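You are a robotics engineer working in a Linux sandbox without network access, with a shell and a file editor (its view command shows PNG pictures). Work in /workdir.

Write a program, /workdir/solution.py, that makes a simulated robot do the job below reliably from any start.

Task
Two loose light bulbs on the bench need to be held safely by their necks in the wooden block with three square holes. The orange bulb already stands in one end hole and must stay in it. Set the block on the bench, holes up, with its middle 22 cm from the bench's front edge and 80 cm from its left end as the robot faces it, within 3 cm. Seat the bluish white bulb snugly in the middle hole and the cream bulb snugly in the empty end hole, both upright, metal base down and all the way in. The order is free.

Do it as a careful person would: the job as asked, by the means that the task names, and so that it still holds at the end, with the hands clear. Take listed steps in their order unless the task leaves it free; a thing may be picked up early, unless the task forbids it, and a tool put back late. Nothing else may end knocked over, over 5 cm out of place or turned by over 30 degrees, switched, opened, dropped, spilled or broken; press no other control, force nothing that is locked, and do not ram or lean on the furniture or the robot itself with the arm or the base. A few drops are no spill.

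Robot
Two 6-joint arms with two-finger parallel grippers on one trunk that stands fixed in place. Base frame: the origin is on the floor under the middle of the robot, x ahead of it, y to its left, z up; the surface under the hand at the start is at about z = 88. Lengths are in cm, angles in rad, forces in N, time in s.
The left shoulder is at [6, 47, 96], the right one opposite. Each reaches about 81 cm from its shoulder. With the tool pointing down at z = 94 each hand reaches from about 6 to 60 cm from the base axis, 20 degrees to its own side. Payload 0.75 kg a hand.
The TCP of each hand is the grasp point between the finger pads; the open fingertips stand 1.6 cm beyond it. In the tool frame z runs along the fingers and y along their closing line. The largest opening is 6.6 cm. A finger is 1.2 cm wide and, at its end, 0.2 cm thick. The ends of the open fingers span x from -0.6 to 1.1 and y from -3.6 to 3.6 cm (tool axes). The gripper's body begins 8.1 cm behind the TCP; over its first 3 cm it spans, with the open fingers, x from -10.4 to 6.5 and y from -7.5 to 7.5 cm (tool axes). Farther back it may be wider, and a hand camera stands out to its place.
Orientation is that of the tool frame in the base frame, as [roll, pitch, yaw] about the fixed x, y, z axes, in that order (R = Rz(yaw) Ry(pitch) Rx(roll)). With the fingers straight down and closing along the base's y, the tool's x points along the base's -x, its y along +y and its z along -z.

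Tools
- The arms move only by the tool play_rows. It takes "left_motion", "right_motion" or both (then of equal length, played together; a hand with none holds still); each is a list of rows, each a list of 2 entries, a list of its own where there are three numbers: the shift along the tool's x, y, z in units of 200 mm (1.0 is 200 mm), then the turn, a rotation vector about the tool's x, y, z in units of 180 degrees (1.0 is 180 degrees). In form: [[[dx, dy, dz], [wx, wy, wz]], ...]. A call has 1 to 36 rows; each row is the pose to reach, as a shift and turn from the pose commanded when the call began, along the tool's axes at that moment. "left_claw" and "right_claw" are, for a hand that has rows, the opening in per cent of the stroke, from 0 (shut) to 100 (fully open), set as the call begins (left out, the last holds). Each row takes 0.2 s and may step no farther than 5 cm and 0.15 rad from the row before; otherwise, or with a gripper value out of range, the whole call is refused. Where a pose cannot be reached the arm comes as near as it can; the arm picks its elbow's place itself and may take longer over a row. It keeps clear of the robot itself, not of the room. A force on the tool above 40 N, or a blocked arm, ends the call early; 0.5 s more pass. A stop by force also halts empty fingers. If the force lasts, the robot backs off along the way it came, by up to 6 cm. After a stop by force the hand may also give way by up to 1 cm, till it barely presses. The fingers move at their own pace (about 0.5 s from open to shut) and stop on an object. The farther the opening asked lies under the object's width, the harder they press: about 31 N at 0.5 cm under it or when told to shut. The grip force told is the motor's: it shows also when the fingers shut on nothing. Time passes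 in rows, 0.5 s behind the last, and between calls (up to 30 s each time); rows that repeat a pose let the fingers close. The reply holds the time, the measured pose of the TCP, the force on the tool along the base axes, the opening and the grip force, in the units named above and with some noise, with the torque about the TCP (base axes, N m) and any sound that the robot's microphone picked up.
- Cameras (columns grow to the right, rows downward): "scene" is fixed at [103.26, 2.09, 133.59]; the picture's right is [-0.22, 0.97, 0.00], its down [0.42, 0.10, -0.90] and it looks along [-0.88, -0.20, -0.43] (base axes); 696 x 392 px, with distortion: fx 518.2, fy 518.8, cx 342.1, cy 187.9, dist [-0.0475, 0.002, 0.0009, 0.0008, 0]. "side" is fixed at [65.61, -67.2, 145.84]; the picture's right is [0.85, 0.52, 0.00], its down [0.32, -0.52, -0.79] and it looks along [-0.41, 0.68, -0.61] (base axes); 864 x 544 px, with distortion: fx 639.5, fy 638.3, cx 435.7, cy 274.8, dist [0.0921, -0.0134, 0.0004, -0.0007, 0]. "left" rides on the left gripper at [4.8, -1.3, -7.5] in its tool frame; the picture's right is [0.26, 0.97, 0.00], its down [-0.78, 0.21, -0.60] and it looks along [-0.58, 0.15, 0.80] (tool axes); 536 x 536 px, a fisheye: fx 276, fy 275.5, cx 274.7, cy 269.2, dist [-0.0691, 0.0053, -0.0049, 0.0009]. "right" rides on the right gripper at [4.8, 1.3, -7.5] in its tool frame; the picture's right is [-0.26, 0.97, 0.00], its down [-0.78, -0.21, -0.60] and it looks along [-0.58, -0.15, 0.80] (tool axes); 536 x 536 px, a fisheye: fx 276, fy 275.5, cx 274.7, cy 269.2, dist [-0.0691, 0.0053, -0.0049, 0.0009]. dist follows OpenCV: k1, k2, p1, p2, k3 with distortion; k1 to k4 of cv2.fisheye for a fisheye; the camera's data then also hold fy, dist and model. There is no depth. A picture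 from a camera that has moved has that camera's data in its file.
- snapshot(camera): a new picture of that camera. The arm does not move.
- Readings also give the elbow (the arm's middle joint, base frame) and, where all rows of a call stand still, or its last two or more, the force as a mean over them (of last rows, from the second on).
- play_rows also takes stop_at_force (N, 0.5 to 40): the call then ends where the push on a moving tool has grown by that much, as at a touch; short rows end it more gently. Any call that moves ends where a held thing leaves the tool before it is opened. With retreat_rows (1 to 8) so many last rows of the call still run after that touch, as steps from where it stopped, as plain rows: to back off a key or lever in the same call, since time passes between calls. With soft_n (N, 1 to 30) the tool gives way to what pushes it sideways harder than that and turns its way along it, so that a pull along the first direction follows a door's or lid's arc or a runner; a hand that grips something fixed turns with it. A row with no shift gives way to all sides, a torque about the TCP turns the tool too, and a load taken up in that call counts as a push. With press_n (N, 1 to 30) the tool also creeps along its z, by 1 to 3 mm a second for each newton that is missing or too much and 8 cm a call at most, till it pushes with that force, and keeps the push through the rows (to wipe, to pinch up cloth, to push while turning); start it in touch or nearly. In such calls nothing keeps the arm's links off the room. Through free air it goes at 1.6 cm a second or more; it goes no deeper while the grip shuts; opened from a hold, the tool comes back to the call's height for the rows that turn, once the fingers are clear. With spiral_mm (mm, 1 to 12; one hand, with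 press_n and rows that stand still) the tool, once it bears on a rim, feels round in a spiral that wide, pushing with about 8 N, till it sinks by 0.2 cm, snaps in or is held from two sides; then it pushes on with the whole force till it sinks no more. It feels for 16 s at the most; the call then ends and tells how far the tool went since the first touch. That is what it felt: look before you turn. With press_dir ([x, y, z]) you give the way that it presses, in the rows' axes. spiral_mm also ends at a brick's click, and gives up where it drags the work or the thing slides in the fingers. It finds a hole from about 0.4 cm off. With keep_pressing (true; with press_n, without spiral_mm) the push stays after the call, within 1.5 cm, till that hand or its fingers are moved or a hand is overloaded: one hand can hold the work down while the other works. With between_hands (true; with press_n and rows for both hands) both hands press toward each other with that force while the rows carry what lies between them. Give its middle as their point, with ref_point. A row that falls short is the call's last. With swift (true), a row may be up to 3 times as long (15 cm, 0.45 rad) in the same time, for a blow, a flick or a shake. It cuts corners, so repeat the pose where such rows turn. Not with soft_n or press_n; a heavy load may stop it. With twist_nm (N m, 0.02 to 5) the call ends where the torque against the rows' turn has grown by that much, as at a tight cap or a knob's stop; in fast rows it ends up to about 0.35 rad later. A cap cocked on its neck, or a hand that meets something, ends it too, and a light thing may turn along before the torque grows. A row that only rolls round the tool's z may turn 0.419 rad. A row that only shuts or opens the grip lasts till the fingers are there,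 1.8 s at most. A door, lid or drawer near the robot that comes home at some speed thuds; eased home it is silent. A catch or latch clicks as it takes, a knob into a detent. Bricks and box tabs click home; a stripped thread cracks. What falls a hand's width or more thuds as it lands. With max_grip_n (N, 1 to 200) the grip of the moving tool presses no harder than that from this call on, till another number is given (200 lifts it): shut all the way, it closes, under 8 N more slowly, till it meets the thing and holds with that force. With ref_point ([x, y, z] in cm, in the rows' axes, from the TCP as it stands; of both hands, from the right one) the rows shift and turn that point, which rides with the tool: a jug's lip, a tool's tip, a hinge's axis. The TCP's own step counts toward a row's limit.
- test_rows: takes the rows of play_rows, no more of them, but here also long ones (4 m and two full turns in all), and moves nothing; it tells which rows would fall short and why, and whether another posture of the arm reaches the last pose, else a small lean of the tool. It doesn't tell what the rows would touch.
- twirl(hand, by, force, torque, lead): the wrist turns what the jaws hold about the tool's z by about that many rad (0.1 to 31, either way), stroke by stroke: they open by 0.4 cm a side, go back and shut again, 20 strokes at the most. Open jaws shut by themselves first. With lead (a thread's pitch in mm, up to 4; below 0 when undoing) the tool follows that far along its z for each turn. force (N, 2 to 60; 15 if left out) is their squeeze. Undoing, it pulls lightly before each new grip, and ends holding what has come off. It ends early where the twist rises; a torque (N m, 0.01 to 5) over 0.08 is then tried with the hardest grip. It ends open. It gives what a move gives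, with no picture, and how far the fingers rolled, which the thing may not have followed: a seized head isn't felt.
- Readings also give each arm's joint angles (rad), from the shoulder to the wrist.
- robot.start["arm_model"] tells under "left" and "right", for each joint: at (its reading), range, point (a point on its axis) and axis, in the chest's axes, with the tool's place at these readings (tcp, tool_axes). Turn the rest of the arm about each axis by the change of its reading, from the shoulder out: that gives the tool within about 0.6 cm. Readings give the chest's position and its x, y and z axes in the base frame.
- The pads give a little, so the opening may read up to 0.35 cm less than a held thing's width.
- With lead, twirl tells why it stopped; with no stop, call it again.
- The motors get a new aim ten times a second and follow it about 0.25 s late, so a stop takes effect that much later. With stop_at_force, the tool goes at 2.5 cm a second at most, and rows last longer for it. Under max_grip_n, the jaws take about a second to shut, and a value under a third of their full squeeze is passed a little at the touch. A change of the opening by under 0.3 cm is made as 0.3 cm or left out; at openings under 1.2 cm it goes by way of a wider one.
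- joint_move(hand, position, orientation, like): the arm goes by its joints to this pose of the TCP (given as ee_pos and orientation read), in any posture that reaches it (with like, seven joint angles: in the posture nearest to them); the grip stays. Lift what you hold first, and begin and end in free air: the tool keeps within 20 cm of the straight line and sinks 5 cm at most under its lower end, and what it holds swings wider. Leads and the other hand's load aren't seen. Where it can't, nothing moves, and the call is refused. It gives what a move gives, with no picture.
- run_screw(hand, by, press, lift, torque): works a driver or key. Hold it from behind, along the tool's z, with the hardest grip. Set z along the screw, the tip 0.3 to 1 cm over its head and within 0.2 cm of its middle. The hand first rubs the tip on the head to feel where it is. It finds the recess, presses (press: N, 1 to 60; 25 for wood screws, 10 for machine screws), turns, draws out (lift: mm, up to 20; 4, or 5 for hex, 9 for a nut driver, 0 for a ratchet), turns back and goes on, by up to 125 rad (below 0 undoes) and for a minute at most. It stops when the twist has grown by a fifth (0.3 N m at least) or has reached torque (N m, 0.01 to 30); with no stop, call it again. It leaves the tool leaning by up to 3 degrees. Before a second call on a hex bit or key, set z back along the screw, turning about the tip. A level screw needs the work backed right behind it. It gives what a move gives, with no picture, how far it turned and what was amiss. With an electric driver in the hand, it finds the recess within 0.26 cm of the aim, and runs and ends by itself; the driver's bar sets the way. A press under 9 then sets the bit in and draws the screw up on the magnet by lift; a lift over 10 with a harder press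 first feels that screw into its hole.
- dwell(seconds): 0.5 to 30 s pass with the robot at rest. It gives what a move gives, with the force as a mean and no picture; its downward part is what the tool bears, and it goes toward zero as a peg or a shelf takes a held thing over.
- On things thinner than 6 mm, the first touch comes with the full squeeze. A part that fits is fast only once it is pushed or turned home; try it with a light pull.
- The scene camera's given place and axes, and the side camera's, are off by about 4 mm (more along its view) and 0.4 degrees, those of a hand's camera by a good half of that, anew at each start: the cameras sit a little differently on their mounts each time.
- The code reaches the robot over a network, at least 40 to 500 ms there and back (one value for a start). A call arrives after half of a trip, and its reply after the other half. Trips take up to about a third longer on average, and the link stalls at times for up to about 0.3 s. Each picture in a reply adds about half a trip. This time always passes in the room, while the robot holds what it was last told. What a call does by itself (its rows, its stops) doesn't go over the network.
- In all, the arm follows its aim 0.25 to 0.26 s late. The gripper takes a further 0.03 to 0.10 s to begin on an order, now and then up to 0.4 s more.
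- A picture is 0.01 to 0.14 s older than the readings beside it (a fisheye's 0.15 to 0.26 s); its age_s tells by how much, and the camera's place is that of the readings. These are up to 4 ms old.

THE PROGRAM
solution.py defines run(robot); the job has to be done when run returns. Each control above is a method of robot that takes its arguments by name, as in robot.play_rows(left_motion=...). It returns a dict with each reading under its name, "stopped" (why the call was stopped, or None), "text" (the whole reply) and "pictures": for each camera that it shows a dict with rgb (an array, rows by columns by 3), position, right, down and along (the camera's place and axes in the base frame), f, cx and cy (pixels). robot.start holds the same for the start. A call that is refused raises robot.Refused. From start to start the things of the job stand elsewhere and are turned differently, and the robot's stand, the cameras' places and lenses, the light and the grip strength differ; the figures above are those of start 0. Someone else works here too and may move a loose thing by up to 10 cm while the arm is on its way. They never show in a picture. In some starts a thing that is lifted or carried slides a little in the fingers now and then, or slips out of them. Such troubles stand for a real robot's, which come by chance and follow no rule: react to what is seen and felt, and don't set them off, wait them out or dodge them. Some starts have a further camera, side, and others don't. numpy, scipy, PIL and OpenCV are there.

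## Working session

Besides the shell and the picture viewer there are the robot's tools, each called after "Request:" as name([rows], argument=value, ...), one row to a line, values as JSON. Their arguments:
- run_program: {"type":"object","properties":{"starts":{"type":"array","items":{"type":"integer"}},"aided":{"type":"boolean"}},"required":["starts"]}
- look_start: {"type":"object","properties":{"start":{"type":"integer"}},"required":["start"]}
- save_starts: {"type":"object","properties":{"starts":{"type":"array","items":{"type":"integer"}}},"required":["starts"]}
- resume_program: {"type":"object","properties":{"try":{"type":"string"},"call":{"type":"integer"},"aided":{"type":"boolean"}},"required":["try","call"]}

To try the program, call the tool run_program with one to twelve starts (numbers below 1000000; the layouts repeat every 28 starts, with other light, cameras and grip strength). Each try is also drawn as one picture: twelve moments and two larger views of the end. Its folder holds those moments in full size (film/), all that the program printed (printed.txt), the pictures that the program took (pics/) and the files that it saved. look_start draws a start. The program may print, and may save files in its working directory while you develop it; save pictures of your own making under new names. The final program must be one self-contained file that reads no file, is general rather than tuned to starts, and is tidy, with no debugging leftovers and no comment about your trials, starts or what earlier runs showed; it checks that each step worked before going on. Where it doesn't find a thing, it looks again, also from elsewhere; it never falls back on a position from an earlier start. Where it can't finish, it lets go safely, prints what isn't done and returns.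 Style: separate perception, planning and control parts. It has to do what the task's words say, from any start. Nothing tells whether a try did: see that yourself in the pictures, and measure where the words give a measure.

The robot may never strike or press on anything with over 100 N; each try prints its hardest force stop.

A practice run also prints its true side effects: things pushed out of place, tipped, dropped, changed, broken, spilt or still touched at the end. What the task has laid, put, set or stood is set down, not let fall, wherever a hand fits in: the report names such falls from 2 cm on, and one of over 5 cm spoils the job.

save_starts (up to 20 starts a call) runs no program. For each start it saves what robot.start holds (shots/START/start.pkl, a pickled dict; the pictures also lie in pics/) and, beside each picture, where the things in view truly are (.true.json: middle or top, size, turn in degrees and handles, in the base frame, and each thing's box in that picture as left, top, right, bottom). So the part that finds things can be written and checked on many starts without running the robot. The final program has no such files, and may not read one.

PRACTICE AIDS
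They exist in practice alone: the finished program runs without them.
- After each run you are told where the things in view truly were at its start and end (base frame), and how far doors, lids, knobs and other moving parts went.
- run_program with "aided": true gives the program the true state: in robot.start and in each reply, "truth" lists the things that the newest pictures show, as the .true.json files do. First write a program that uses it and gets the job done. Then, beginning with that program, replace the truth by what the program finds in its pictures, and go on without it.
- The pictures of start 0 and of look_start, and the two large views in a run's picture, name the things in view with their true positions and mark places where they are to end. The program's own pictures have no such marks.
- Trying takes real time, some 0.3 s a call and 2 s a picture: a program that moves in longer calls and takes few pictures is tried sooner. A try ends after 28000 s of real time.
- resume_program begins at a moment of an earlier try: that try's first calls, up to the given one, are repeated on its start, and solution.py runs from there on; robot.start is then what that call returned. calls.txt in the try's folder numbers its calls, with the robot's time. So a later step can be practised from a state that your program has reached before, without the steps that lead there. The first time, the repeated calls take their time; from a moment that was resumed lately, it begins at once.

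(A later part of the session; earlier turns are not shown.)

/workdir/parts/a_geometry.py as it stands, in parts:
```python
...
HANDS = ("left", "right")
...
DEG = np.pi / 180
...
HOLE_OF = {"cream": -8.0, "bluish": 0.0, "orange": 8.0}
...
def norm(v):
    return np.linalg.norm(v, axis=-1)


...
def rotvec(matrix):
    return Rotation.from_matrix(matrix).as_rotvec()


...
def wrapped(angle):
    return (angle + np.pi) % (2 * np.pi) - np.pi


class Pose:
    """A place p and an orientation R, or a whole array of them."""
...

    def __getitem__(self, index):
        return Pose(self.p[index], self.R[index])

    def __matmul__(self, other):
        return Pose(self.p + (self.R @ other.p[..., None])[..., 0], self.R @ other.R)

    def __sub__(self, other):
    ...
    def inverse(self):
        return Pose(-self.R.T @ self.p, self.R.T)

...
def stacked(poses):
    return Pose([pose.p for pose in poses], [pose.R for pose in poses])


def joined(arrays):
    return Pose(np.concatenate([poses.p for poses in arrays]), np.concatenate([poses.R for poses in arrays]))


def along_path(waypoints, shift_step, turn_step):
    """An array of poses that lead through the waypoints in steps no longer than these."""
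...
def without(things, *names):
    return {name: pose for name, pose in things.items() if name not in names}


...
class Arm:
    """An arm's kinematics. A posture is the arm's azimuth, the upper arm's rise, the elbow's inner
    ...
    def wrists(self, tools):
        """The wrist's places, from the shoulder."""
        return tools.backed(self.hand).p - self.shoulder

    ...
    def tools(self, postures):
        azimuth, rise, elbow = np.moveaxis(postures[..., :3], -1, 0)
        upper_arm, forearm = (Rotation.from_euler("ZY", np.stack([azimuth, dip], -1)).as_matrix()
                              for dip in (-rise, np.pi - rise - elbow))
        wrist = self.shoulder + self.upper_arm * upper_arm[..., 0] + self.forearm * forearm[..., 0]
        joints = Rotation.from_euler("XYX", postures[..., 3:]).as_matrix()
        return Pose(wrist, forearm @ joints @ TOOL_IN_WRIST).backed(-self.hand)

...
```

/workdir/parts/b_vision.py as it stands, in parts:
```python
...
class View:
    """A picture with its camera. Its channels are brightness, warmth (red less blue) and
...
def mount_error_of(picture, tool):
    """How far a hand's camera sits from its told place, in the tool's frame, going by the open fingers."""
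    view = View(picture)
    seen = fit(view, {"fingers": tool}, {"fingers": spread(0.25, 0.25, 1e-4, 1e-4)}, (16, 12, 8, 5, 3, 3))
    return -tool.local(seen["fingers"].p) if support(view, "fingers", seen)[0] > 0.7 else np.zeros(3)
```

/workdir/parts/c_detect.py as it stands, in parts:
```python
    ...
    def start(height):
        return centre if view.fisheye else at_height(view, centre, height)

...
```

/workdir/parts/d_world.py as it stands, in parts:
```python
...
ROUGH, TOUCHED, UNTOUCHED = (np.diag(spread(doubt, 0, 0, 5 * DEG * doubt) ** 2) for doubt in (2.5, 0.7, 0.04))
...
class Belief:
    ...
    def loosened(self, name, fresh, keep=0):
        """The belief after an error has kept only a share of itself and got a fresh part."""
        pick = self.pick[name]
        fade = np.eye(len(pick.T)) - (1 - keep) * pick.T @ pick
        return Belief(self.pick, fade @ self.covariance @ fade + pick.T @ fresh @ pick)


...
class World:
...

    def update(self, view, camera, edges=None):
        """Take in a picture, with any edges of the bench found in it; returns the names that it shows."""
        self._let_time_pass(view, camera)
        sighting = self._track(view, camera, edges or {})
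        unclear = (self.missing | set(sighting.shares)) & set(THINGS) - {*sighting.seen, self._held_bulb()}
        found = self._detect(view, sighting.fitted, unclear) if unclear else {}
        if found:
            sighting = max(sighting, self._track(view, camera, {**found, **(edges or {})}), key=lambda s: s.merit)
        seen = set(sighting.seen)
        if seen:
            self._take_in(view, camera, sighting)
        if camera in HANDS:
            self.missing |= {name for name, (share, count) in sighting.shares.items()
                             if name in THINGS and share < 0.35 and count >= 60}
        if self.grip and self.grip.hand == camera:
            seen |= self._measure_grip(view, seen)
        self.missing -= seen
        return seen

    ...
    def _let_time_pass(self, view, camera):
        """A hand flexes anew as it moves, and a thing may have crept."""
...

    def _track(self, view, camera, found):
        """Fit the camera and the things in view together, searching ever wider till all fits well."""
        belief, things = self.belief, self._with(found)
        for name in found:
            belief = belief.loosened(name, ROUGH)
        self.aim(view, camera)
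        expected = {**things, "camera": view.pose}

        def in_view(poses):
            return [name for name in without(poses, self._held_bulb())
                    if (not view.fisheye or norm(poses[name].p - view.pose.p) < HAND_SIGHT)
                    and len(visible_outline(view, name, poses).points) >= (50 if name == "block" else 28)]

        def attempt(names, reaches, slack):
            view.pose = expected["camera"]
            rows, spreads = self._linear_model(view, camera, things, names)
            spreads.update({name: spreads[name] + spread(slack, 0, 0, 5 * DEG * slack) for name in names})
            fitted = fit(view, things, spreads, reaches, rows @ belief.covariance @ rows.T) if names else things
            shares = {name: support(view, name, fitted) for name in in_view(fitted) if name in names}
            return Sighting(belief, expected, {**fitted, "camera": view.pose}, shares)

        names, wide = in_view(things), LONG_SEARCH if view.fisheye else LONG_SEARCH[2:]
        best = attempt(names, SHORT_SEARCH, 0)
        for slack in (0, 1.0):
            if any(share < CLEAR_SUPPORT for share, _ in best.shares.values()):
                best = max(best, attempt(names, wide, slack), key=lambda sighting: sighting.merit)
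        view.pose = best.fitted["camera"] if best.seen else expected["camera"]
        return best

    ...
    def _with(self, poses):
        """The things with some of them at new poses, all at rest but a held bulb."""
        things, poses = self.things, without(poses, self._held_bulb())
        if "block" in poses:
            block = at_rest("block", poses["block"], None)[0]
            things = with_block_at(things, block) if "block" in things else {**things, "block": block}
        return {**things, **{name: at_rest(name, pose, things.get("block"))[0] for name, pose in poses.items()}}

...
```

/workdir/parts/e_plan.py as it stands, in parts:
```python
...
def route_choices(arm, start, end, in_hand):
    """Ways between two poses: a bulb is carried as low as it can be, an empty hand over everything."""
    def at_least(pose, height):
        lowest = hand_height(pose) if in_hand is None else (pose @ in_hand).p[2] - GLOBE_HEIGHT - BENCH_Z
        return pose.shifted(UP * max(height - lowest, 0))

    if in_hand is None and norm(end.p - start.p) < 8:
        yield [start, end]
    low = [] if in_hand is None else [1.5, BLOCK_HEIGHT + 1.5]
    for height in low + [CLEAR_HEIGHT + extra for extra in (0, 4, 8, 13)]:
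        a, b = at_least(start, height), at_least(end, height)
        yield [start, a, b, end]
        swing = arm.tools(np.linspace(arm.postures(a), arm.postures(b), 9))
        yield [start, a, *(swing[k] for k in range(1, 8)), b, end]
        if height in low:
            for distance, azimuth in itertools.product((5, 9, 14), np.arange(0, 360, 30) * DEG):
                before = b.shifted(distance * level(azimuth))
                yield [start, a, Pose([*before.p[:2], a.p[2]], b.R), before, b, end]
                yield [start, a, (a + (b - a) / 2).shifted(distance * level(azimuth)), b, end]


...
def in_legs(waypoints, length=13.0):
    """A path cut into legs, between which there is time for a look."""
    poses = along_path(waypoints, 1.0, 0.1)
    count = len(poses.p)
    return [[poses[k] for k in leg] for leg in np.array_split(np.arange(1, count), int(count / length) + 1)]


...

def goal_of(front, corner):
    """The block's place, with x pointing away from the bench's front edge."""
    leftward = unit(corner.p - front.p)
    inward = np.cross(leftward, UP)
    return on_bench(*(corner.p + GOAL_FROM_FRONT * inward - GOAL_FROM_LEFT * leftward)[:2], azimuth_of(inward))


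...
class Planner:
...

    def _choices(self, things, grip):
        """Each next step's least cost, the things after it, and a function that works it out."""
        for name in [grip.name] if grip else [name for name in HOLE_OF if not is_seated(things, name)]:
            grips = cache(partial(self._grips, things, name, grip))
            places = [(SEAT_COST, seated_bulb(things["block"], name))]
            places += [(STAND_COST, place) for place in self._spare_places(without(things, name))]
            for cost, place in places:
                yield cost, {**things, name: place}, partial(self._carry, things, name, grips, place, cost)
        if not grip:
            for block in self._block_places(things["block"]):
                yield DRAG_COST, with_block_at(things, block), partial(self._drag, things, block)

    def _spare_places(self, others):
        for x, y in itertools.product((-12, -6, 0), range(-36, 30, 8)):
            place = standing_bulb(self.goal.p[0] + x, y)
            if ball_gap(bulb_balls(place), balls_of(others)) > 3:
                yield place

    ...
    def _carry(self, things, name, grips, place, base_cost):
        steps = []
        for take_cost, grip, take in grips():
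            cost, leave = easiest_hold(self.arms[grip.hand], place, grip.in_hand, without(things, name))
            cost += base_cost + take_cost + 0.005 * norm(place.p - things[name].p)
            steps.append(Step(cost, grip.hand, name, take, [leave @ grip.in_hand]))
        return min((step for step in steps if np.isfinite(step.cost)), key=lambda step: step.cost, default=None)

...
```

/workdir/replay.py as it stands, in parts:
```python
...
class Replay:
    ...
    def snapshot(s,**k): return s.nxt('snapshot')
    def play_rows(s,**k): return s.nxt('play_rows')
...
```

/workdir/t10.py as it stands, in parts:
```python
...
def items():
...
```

```bash
cd /workdir; cat ctl4.py; cat reg.py show.py dbg1.py; ls runs; sed -n 1,200p runs/011_start1/log.txt | cut -c1-200 | grep -v "look" | head -120
```

```text
from ctl2 import *
ims=[]
for j,sy in ((0,0.02),(1,0.05),(2,0.025),(4,0.03)):
  im=np.full((400,600,3),255,np.uint8)
  for y in np.arange(-0.06,0.061,0.01): cv2.line(im,(0,int(200-y/sy*200)),(700,int(200-y/sy*200)),(150,150,150) if abs(y)<1e-6 else (225,225,225))
  for n,(d,h) in enumerate([(f'011_start{s}',h) for s in (1,2,3,4) for h in HANDS]):
    k,q,e,tau,op=series(d,h); dq=np.diff(q,axis=0,prepend=q[:1])
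    x=26.5*np.cos(q[:,1])+ 0.55*(30*np.cos(q[:,1]+q[:,2]-np.pi)+12) if j<2 else 30*np.cos(q[:,1]+q[:,2]-np.pi)
    for a,b,c in zip(x,e[:,j],dq[:,j]):
        if abs(c)>0.003: cv2.putText(im,str(n),(int(a*11),int(204-b/sy*200)),0,0.35,(0,0,255) if c>0 else (255,0,0))
  ims.append(im)
tile(ims,2,'tmp/a.png',['base','shoulder','elbow','pitch'])
# regression over all recorded looks: python3 reg.py 'glob' [v]
from dev import *
import sys
TN={'warm white bulb':'cream','daylight bulb':'bluish','amber bulb':'orange','bulb holding block':'block'}
tot=dict(looks=0,seen=0,flag=0,bad=0,detect=0); t0=time.time(); errs=[]
det=World._detect
def fake(self,*a):
    tot['detect']+=1; cur.append('detect'); return {} if NODET and len(self.things)==4 else det(self,*a)
World._detect=fake; NODET='det' not in sys.argv
for d in sorted(glob.glob('/workdir/runs/'+sys.argv[1])):
    r=Run(os.path.basename(d))
    for k,cam,*_ in r.states:
        if k==0: continue
        w,v,c,T=r.at(k,cam); m0=set(w.missing); cur=[]
        if any(abs(np.linalg.det(p[2])-1)>1e-3 for p in next(e for e in r.states if e[0]==k)[2]['things'].values()): continue
        seen=w.update(v,c); tot['looks']+=1; tot['seen']+=len(seen)
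        T={TN[t['name']]:np.array(t['centre']) for t in T or [] if t['name'] in TN}
        E={n:(w.things[n].p+[0,0,1.4] if n=='block' else w.things[n].p-2.55*w.things[n].z)-T[n] for n in seen if n in T}
        rel=max([norm(a-b) for a in E.values() for b in E.values()]+[0])
        if len(E)>1: errs.append(rel)
        flag=w.missing-m0; tot['flag']+=bool(flag); tot['bad']+=rel>1
        if flag or rel>1 or ('v' in sys.argv and cur): print(os.path.basename(d),k,c,'flag',flag,'seen',seen,f'rel {rel:.1f}',cur)
print(tot,'rel err 50/90/99',np.percentile(errs,[50,90,99]).round(2),f'{time.time()-t0:.0f}s')
# python3 show.py scale run:call ... : redo the update and draw it
from dev import *
sc=float(sys.argv[1]); ims=[]; R={}
for a in sys.argv[2:]:
    d,k=a.split(':'); r=R.setdefault(d,None) or Run(d); R[d]=r
    w,v,c,T=r.at(int(k)); t=time.time(); seen=w.update(v,c)
    print(a,c,f'{time.time()-t:.1f}s','seen',seen,'missing',w.missing,{n:tuple(np.round(support(v,n,w.things),2).tolist()) for n in w.things})
    ims.append(draw(v,w.things,sc))
tile(ims,min(len(ims),3),'tmp/a.png',sys.argv[2:])
from dev import *
import dev
d,k=sys.argv[1].split(':'); r=Run(d); w,v,c,T=r.at(int(k))
print({n:(p.p.round(1),w.doubt[n]) for n,p in w.things.items()},w.shift.get(c),w._camera_spread(v,c).round(3))
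print([(t['name'],t['centre']) for t in T or [] if 'bulb' in t['name'] and 'centre' in t])
f=dev.fit; ims=[]
w.aim(v,c); ims.append(draw(v,w.things,0.8))
def g(view,things,spreads,reaches=(6,4,3,3)):
    p0=view.pose; o=f(view,things,spreads,reaches); dd=view.pose-p0
    print(reaches,list(spreads),'cam',dd[:3].round(2),(dd[3:]/DEG).round(1),{n:((o[n].p-things[n].p).round(1).tolist(),round(float(support(view,n,o)[0]),2)) for n in spreads if n in o})
    if len(ims)<4: ims.append(draw(view,o,0.8))
    return o
dev.fit=g; World._detect=lambda *a:{}
print(w.update(v,c)); tile(ims,4,'tmp/a.png')
003_start15
004_start0
005_start0
006_start0
007_start0
008_start1
008_start20
008_start23
008_start4
009_start2
009_start3
010_start0
011_start1
011_start2
011_start3
011_start4
[  0     0] mount {'left': '[0.14 0.08 -0.07]', 'right': '[0.11 0.04 -0.09]'}
[  0     0] FIND_GOAL
[  3    13]    moved left [36.6 25.8 107.5] az-35 tilt30 miss[-0.05 -0.02 0.04] F[9 -7 3]
[  6    17]    moved left [22.8 17.3 113.9] az-64 tilt19 miss[0.13 0.11 0.12] F[-6 8 -10]
[  9    25]    moved left [23.5 8.7 104.2] az-76 tilt9 miss[0.08 0.17 -0.05] F[-5 14 -5]
[ 10    25]  edge front [25.2 5.0 88.0] -0.3
[ 13    36]    moved left [20.9 76.7 116.2] az54 tilt9 miss[0.03 -0.01 0.01] F[4 11 9]
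[ 16    40]    moved left [23.3 81.1 104.0] az55 tilt10 miss[-0.02 0.01 0.15] F[-2 -2 2]
[ 17    40]  edge corner [25.1 84.5 88.0] -0.2
[ 17    40] GOAL [47.2 4.6 88.0] 0.1
[ 17    40] PLAN 1.1s right block c2.4 take [45.8 -16.7 90.8] az89 tilt35 to [47.2 4.6 88.0] | left bluish c3.7 take [43.4 21.5 95.9] az42 tilt55 to [47.2 4.6 96.3] | right cream c2.4 take [32.9 -24.2
[ 17    40] DRAG_BLOCK
[ 17    40] TAKE
[ 20    51]    moved right [45.9 -20.7 104.3] az90 tilt35 miss[-0.10 -0.01 -0.16] F[-16 -6 -7]
[ 21    51] TROUBLE not seen where expected: orange
[ 21    51] RECOVER
[ 23    63] PLAN 1.1s right block c2.4 take [46.2 -16.5 90.8] az90 tilt35 to [47.2 4.6 88.0] | left bluish c3.7 take [43.7 21.4 95.9] az42 tilt55 to [47.2 4.6 96.3] | right cream c2.4 take [33.3 -24.4
[ 23    63] DRAG_BLOCK
[ 23    63] TAKE
[ 25    69]    moved right [46.1 -20.4 105.1] az91 tilt39 miss[0.01 -0.06 0.01] F[-15 -3 -5]
[ 28    73]    moved right [45.9 -20.4 97.6] az89 tilt39 miss[0.09 -0.17 -0.07] F[-5 -1 2]
[ 32    78]    moved right [46.4 -18.8 94.6] az88 tilt39 miss[0.05 -0.05 0.17] F[4 2 4]
[ 35    82]    moved right [46.4 -17.7 93.0] az88 tilt38 miss[0.12 -0.03 0.08] F[-9 -5 2]
[ 37    84]    moved right [46.6 -16.7 91.5] az87 tilt38 miss[-0.07 0.03 0.17] F[-12 -4 1]
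[ 38    87]    jaws right 5.97 F[-12 -4 0]
[ 40    90]    moved right [46.2 -10.5 91.5] az81 tilt38 miss[-0.13 -0.10 0.00] F[-4 -4 3]
[ 43    94]    moved right [45.5 -4.5 91.3] az74 tilt38 miss[-0.02 -0.03 0.06] F[-13 -14 2]
[ 44    94] LET_GO
[ 45    97]    jaws right 6.6 F[-12 -11 0]
[ 48   100] PLAN 0.3s left bluish c3.7 take [43.8 21.3 95.9] az42 tilt55 to [47.5 4.7 96.3] | right cream c2.4 take [33.3 -24.4 95.8] az12 tilt45 to [45.5 -3.1 96.3]
[ 48   100] LIFT_BULB
[ 48   100] TAKE
[ 51   117]    moved left [39.6 17.6 103.9] az40 tilt55 miss[-0.03 -0.02 0.03] F[-6 14 -3]
[ 54   120]    moved left [39.3 18.2 99.6] az43 tilt53 miss[-0.08 -0.04 0.19] F[-0 -2 4]
[ 58   125]    moved left [41.1 20.0 97.9] az43 tilt53 miss[-0.01 -0.11 0.06] F[-4 4 2]
[ 61   128]    moved left [42.3 21.0 96.7] az43 tilt53 miss[-0.06 -0.04 0.11] F[0 -4 5]
[ 63   131]    moved left [43.3 22.0 95.6] az43 tilt53 miss[0.00 -0.10 0.15] F[-5 6 2]
[ 64   133]    jaws left 5.31 F[-2 2 3]
[ 67   136]    moved left [43.4 22.0 96.1] az44 tilt53 miss[-0.01 0.08 0.68] F[-2 3 -7]
[ 68   136] PLAN 0.2s left bluish c3.6 take None to [47.5 4.7 96.3] | right cream c2.4 take [33.3 -24.4 95.8] az12 tilt45 to [45.5 -3.0 96.3]
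[ 68   136] PUT_BULB
[ 70   141]    moved left [40.0 14.1 98.0] az31 tilt53 miss[-0.01 0.18 -0.19] F[-7 12 -0]
[ 73   146]    moved left [40.6 8.2 98.6] az16 tilt53 miss[-0.09 -0.02 -0.04] F[-8 16 -1]
[ 76   150]    moved left [47.8 5.3 99.5] az1 tilt54 miss[-0.12 0.01 0.09] F[-10 14 -1]
[ 80   155]    moved left [47.6 5.3 98.6] az1 tilt53 miss[0.01 0.07 0.43] F[6 -11 -1]
[ 84   158]    moved left [47.7 5.5 98.7] az1 tilt53 miss[-0.02 -0.11 0.31] F[2 -5 -6]
[ 88   162]    moved left [47.7 5.3 99.3] az0 tilt54 miss[-0.07 0.10 -0.31] F[11 -17 -2]
[ 92   166]    moved left [47.6 5.6 98.9] az0 tilt53 miss[-0.00 -0.19 0.11] F[0 -3 -5]
[ 95   169]    moved left [47.8 5.4 99.2] az-0 tilt54 miss[-0.10 -0.02 -0.82] F[1 -2 2]
[ 97   172]    moved left [47.6 5.4 97.4] az0 tilt53 miss[0.04 0.02 0.22] F[-2 5 2]
[100   175]    moved left [47.6 5.4 96.6] az0 tilt54 miss[0.05 -0.02 -0.01] F[-0 -0 4]
[102   176] LET_GO
[103   179]    jaws left 6.6 F[-5 11 1]
[106   182] PLAN 0.1s right cream c2.4 take [33.2 -24.6 95.8] az12 tilt45 to [45.3 -3.1 96.3]
[106   182] LIFT_BULB
[106   182] TAKE
[109   193]    moved right [28.7 -25.6 104.6] az14 tilt47 miss[0.07 -0.18 0.12] F[-3 -3 1]
[110   193] TROUBLE not seen where expected: block
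[110   193] RECOVER
[112   202] PLAN 0.1s right cream c2.4 take [32.4 -24.6 95.8] az12 tilt45 to [45.0 -3.0 96.3]
[112   202] LIFT_BULB
[112   202] TAKE
[114   207]    moved right [28.1 -25.8 102.9] az13 tilt43 miss[-0.03 -0.13 0.15] F[-4 -1 6]
[117   216]    moved right [28.0 -25.6 99.7] az13 tilt42 miss[-0.08 -0.02 0.11] F[1 -3 4]
[121   221]    moved right [30.2 -25.4 97.2] az12 tilt42 miss[-0.02 0.06 0.37] F[4 10 2]
[125   225]    moved right [30.3 -25.5 97.9] az13 tilt42 miss[-0.12 0.12 -0.08] F[3 -0 -8]
[128   228]    moved right [31.6 -25.0 96.2] az13 tilt42 miss[0.04 -0.02 0.15] F[-6 -7 1]
[130   230]    moved right [33.0 -24.8 95.1] az13 tilt42 miss[-0.17 0.03 0.02] F[-4 -11 -0]
[131   233]    jaws right 5.21 F[-3 -8 1]
[134   236]    moved right [33.1 -24.6 96.3] az13 tilt42 miss[0.06 -0.12 0.09] F[5 3 -9]
[135   236] PLAN 0.0s right cream c2.2 take None to [45.0 -3.3 96.3]
[135   236] PUT_BULB
[137   241]    moved right [36.5 -18.6 99.3] az23 tilt42 miss[0.02 -0.12 0.05] F[-8 -9 0]
[140   246]    moved right [41.9 -9.2 99.1] az38 tilt43 miss[-0.04 -0.13 0.22] F[-4 -4 -1]
[143   251]    moved right [45.8 -3.1 99.4] az74 tilt46 miss[-0.10 -0.04 0.05] F[-15 -12 -1]
[147   255]    moved right [45.8 -3.1 99.7] az72 tilt48 miss[-0.04 0.00 0.08] F[12 10 -4]
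[151   258]    moved right [45.8 -3.3 99.9] az72 tilt48 miss[0.01 0.09 -0.09] F[8 8 -4]
[154   261]    moved right [46.0 -3.3 99.8] az71 tilt49 miss[-0.16 0.10 -0.58] F[5 4 2]
[156   264]    moved right [45.7 -3.0 98.3] az72 tilt48 miss[0.13 -0.17 0.09] F[-8 -4 1]
[159   267]    moved right [45.9 -3.3 97.2] az72 tilt49 miss[-0.02 0.04 0.15] F[-1 -1 5]
[161   268] LET_GO
[162   270]    jaws right 6.6 F[-4 -4 2]
[165   273] CHECK_RESULT
[167   278]    moved right [39.1 -6.9 106.5] az52 tilt43 miss[0.03 0.13 0.01] F[10 12 0]
[171   283] END pics 50
```

```bash
cd /workdir; cat > parts/f_control.py <<'EOF'


# ======================================================================================
# Control
# ======================================================================================

FAST, CARRY, SLOW = 2.6, 1.6, 0.7  # cm a row
ROWS_PER_CALL, MOST_ROWS = 22, 36
DEAD_BANDS = np.array([0.002, 0, 0.009, 0, 0, 0])
SHOULDER_BAND_PER_CM = 0.0007
MOST_LEAD = 0.08
BULB_GRIP_N, BLOCK_GRIP_N = 15, 25
GRIP_WIDTHS = {"block": (5.5, 6.35), **dict.fromkeys(HOLE_OF, (4.9, 6.0))}


class Trouble(Exception):
    """A step can't go on as planned."""


class Servo:
    """An arm's commands. A soft joint trails its command, so the command keeps its lead, and jumps
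    over the friction's dead band wherever the joint is to turn back."""

    def __init__(self, arm, tool):
        self.arm = arm
        self.restart(tool)

    def restart(self, tool):
        self.commanded, self.rising = tool, np.full(6, 0.5)

    def rows(self, tool, poses):
        """The rows that take the tool through the poses, and end with a row at rest."""
        poses = joined([tool[None], poses])
        postures = self.arm.postures(poses)
        rising = [self.rising]
        for step in wrapped(np.diff(postures, axis=0)):
            rising.append(np.where(np.abs(step) > 0.001, step > 0, rising[-1]))
        bands = DEAD_BANDS + np.outer(norm(self.arm.wrists(poses)[:, :2]), SHOULDER_BAND_PER_CM * np.eye(6)[1])
        lead = np.clip(wrapped(self.arm.postures(self.commanded) - postures[0]), -MOST_LEAD, MOST_LEAD)
        commands = self.arm.tools(postures + lead + rising * bands - rising[0] * bands[0])
        commands = along_path([self.commanded, *commands[1:], commands[-1]], 4.5, 0.14)[1:MOST_ROWS + 1]
        steps = self.commanded.inverse() @ commands
        self.commanded, self.rising = commands[-1], rising[-1]
        return np.stack([steps.p / 20, rotvec(steps.R) / np.pi], 1).tolist()


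class Machine:
    """The robot's calls, in terms of the tool's poses as the motors read them."""

    def __init__(self, robot):
        self.robot = robot
        self.readings = start = dict(robot.start)
        chest = Pose(start["chest position"], np.transpose(start["chest axes"]))
        self.arms = {hand: Arm(start["arm_model"][hand], chest) for hand in HANDS}
        self.servos = {hand: Servo(arm, self.tool(hand)) for hand, arm in self.arms.items()}
        self.fixed_cameras = [camera for camera in start["pictures"] if camera not in HANDS]
        self.mount_errors = {hand: mount_error_of(start["pictures"][hand], self.tool(hand)) for hand in HANDS}

    def tool(self, hand):
        orientation = Rotation.from_euler("xyz", self.readings[f"{hand}_orientation"])
        return Pose(self.readings[f"{hand}_ee_pos"], orientation.as_matrix())

    def opening(self, hand):
        return self.readings[f"{hand}_opening"]

    def view(self, camera, reply=None):
        picture = (reply or self.robot.snapshot(camera=camera))["pictures"][camera]
        if camera in HANDS:
            return View(picture, self.tool(camera), self.opening(camera), self.mount_errors[camera])
        return View(picture)

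    def play(self, hand, poses, **options):
        rows = self.servos[hand].rows(self.tool(hand), poses)
        try:
            self.readings.update(self.robot.play_rows(**{f"{hand}_motion": rows}, **options))
            stopped = self.readings["stopped"]
        except self.robot.Refused as refusal:
            stopped = str(refusal)
        if stopped:
            self.servos[hand].restart(self.tool(hand))
            raise Trouble(f"a move was stopped ({stopped})")

    def follow(self, hand, waypoints, speed, corrections=1):
        """Move through the waypoints. The soft joints rest a little off, which corrections make up for."""
        poses = along_path([self.tool(hand), *waypoints], speed, 0.05 + 0.025 * speed)[1:]
        opening = self.opening(hand)
        for part in np.array_split(np.arange(len(poses)), 1 + len(poses) // ROWS_PER_CALL):
            self.play(hand, poses[part])
            if self.opening(hand) < opening - 1:
                raise Trouble("the held thing slipped out")
        for _ in range(corrections):
            miss = waypoints[-1] - self.tool(hand)
            if norm(miss[:3]) > 0.1 or norm(miss[3:]) > 0.8 * DEG:
                self.follow(hand, waypoints[-1:], speed, 0)

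    def set_jaws(self, hand, percent, force):
        self.play(hand, stacked([self.tool(hand)] * 5), max_grip_n=force, **{f"{hand}_claw": percent})
EOF
python3 - <<'EOF'
import re
p='/workdir/parts/a_geometry.py'; s=open(p).read()
s=s.replace('''    def __getitem__(self, index):
        return Pose(self.p[index], self.R[index])
''','''    def __getitem__(self, index):
        return Pose(self.p[index], self.R[index])

    def __len__(self):
        return len(self.p)
''')
open(p,'w').write(s)
p='/workdir/parts/e_plan.py'; s=open(p).read()
s=s.replace('''    poses = along_path(waypoints, 1.0, 0.1)
    count = len(poses.p)
    return [[poses[k] for k in leg] for leg in np.array_split(np.arange(1, count), int(count / length) + 1)]
''','''    poses = along_path(waypoints, 1.0, 0.1)
    return [list(poses[leg]) for leg in np.array_split(np.arange(1, len(poses)), int(len(poses) / length) + 1)]
''')
s=s.replace("yield [start, a, *(swing[k] for k in range(1, 8)), b, end]","yield [start, a, *swing[1:-1], b, end]")
s=s.replace('''    def _choices(self, things, grip):''','''    def put_aside(self, things, grip):
        """The easiest step that stands the held bulb on the bench; None if there is none."""
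        grips = partial(self._grips, things, grip.name, grip)
        return cheapest(self._carry(things, grip.name, grips, place, 0.1 * norm(place.p - things[grip.name].p))
                        for place in self._spare_places(without(things, grip.name)))

    def _choices(self, things, grip):''')
s=s.replace("        return min((step for step in steps if np.isfinite(step.cost)), key=lambda step: step.cost, default=None)","        return cheapest(steps)")
s=s.replace('''def goal_of(front, corner):''','''def cheapest(steps):
    return min((step for step in steps if step and np.isfinite(step.cost)), key=lambda step: step.cost, default=None)


def goal_of(front, corner):''')
open(p,'w').write(s)

p='/workdir/parts/d_world.py'; s=open(p).read()
s=s.replace('''    def update(self, view, camera, edges=None):
        """Take in a picture, with any edges of the bench found in it; returns the names that it shows."""
        self._let_time_pass(view, camera)
        sighting = self._track(view, camera, edges or {})
''','''    def add_edge(self, name, pose):
        self.edges[name] = pose
        self.belief = self.belief.loosened(name, ROUGH)

    def update(self, view, camera, edges=()):
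        """Take in a picture, and the named edges of the bench in it; returns the names that it shows."""
        self._let_time_pass(view, camera)
        edges = {name: self.edges[name] for name in edges}
        sighting = self._track(view, camera, edges, {})
''')
s=s.replace("sighting = max(sighting, self._track(view, camera, {**found, **(edges or {})}), key=lambda s: s.merit)","sighting = max(sighting, self._track(view, camera, edges, found), key=lambda other: other.merit)")
s=s.replace("def _track(self, view, camera, found):","def _track(self, view, camera, edges, found):")
s=s.replace("belief, things = self.belief, self._with(found)","belief, things = self.belief, self._with({**edges, **found})")
open(p,'w').write(s)
EOF
grep -n "best or\|if block else\|if block\b" parts/*.py
```

```text
parts/c_detect.py:124:        things = {name: guess} if block is None else {name: guess, "block": block}
parts/d_world.py:26:    for seat in () if block is None else (seated_bulb(block, hole) for hole in HOLE_OF):
parts/d_world.py:245:            found.update({"block": block} if block else {})
parts/d_world.py:267:        self.grip.in_hand = best or self.grip.in_hand
```

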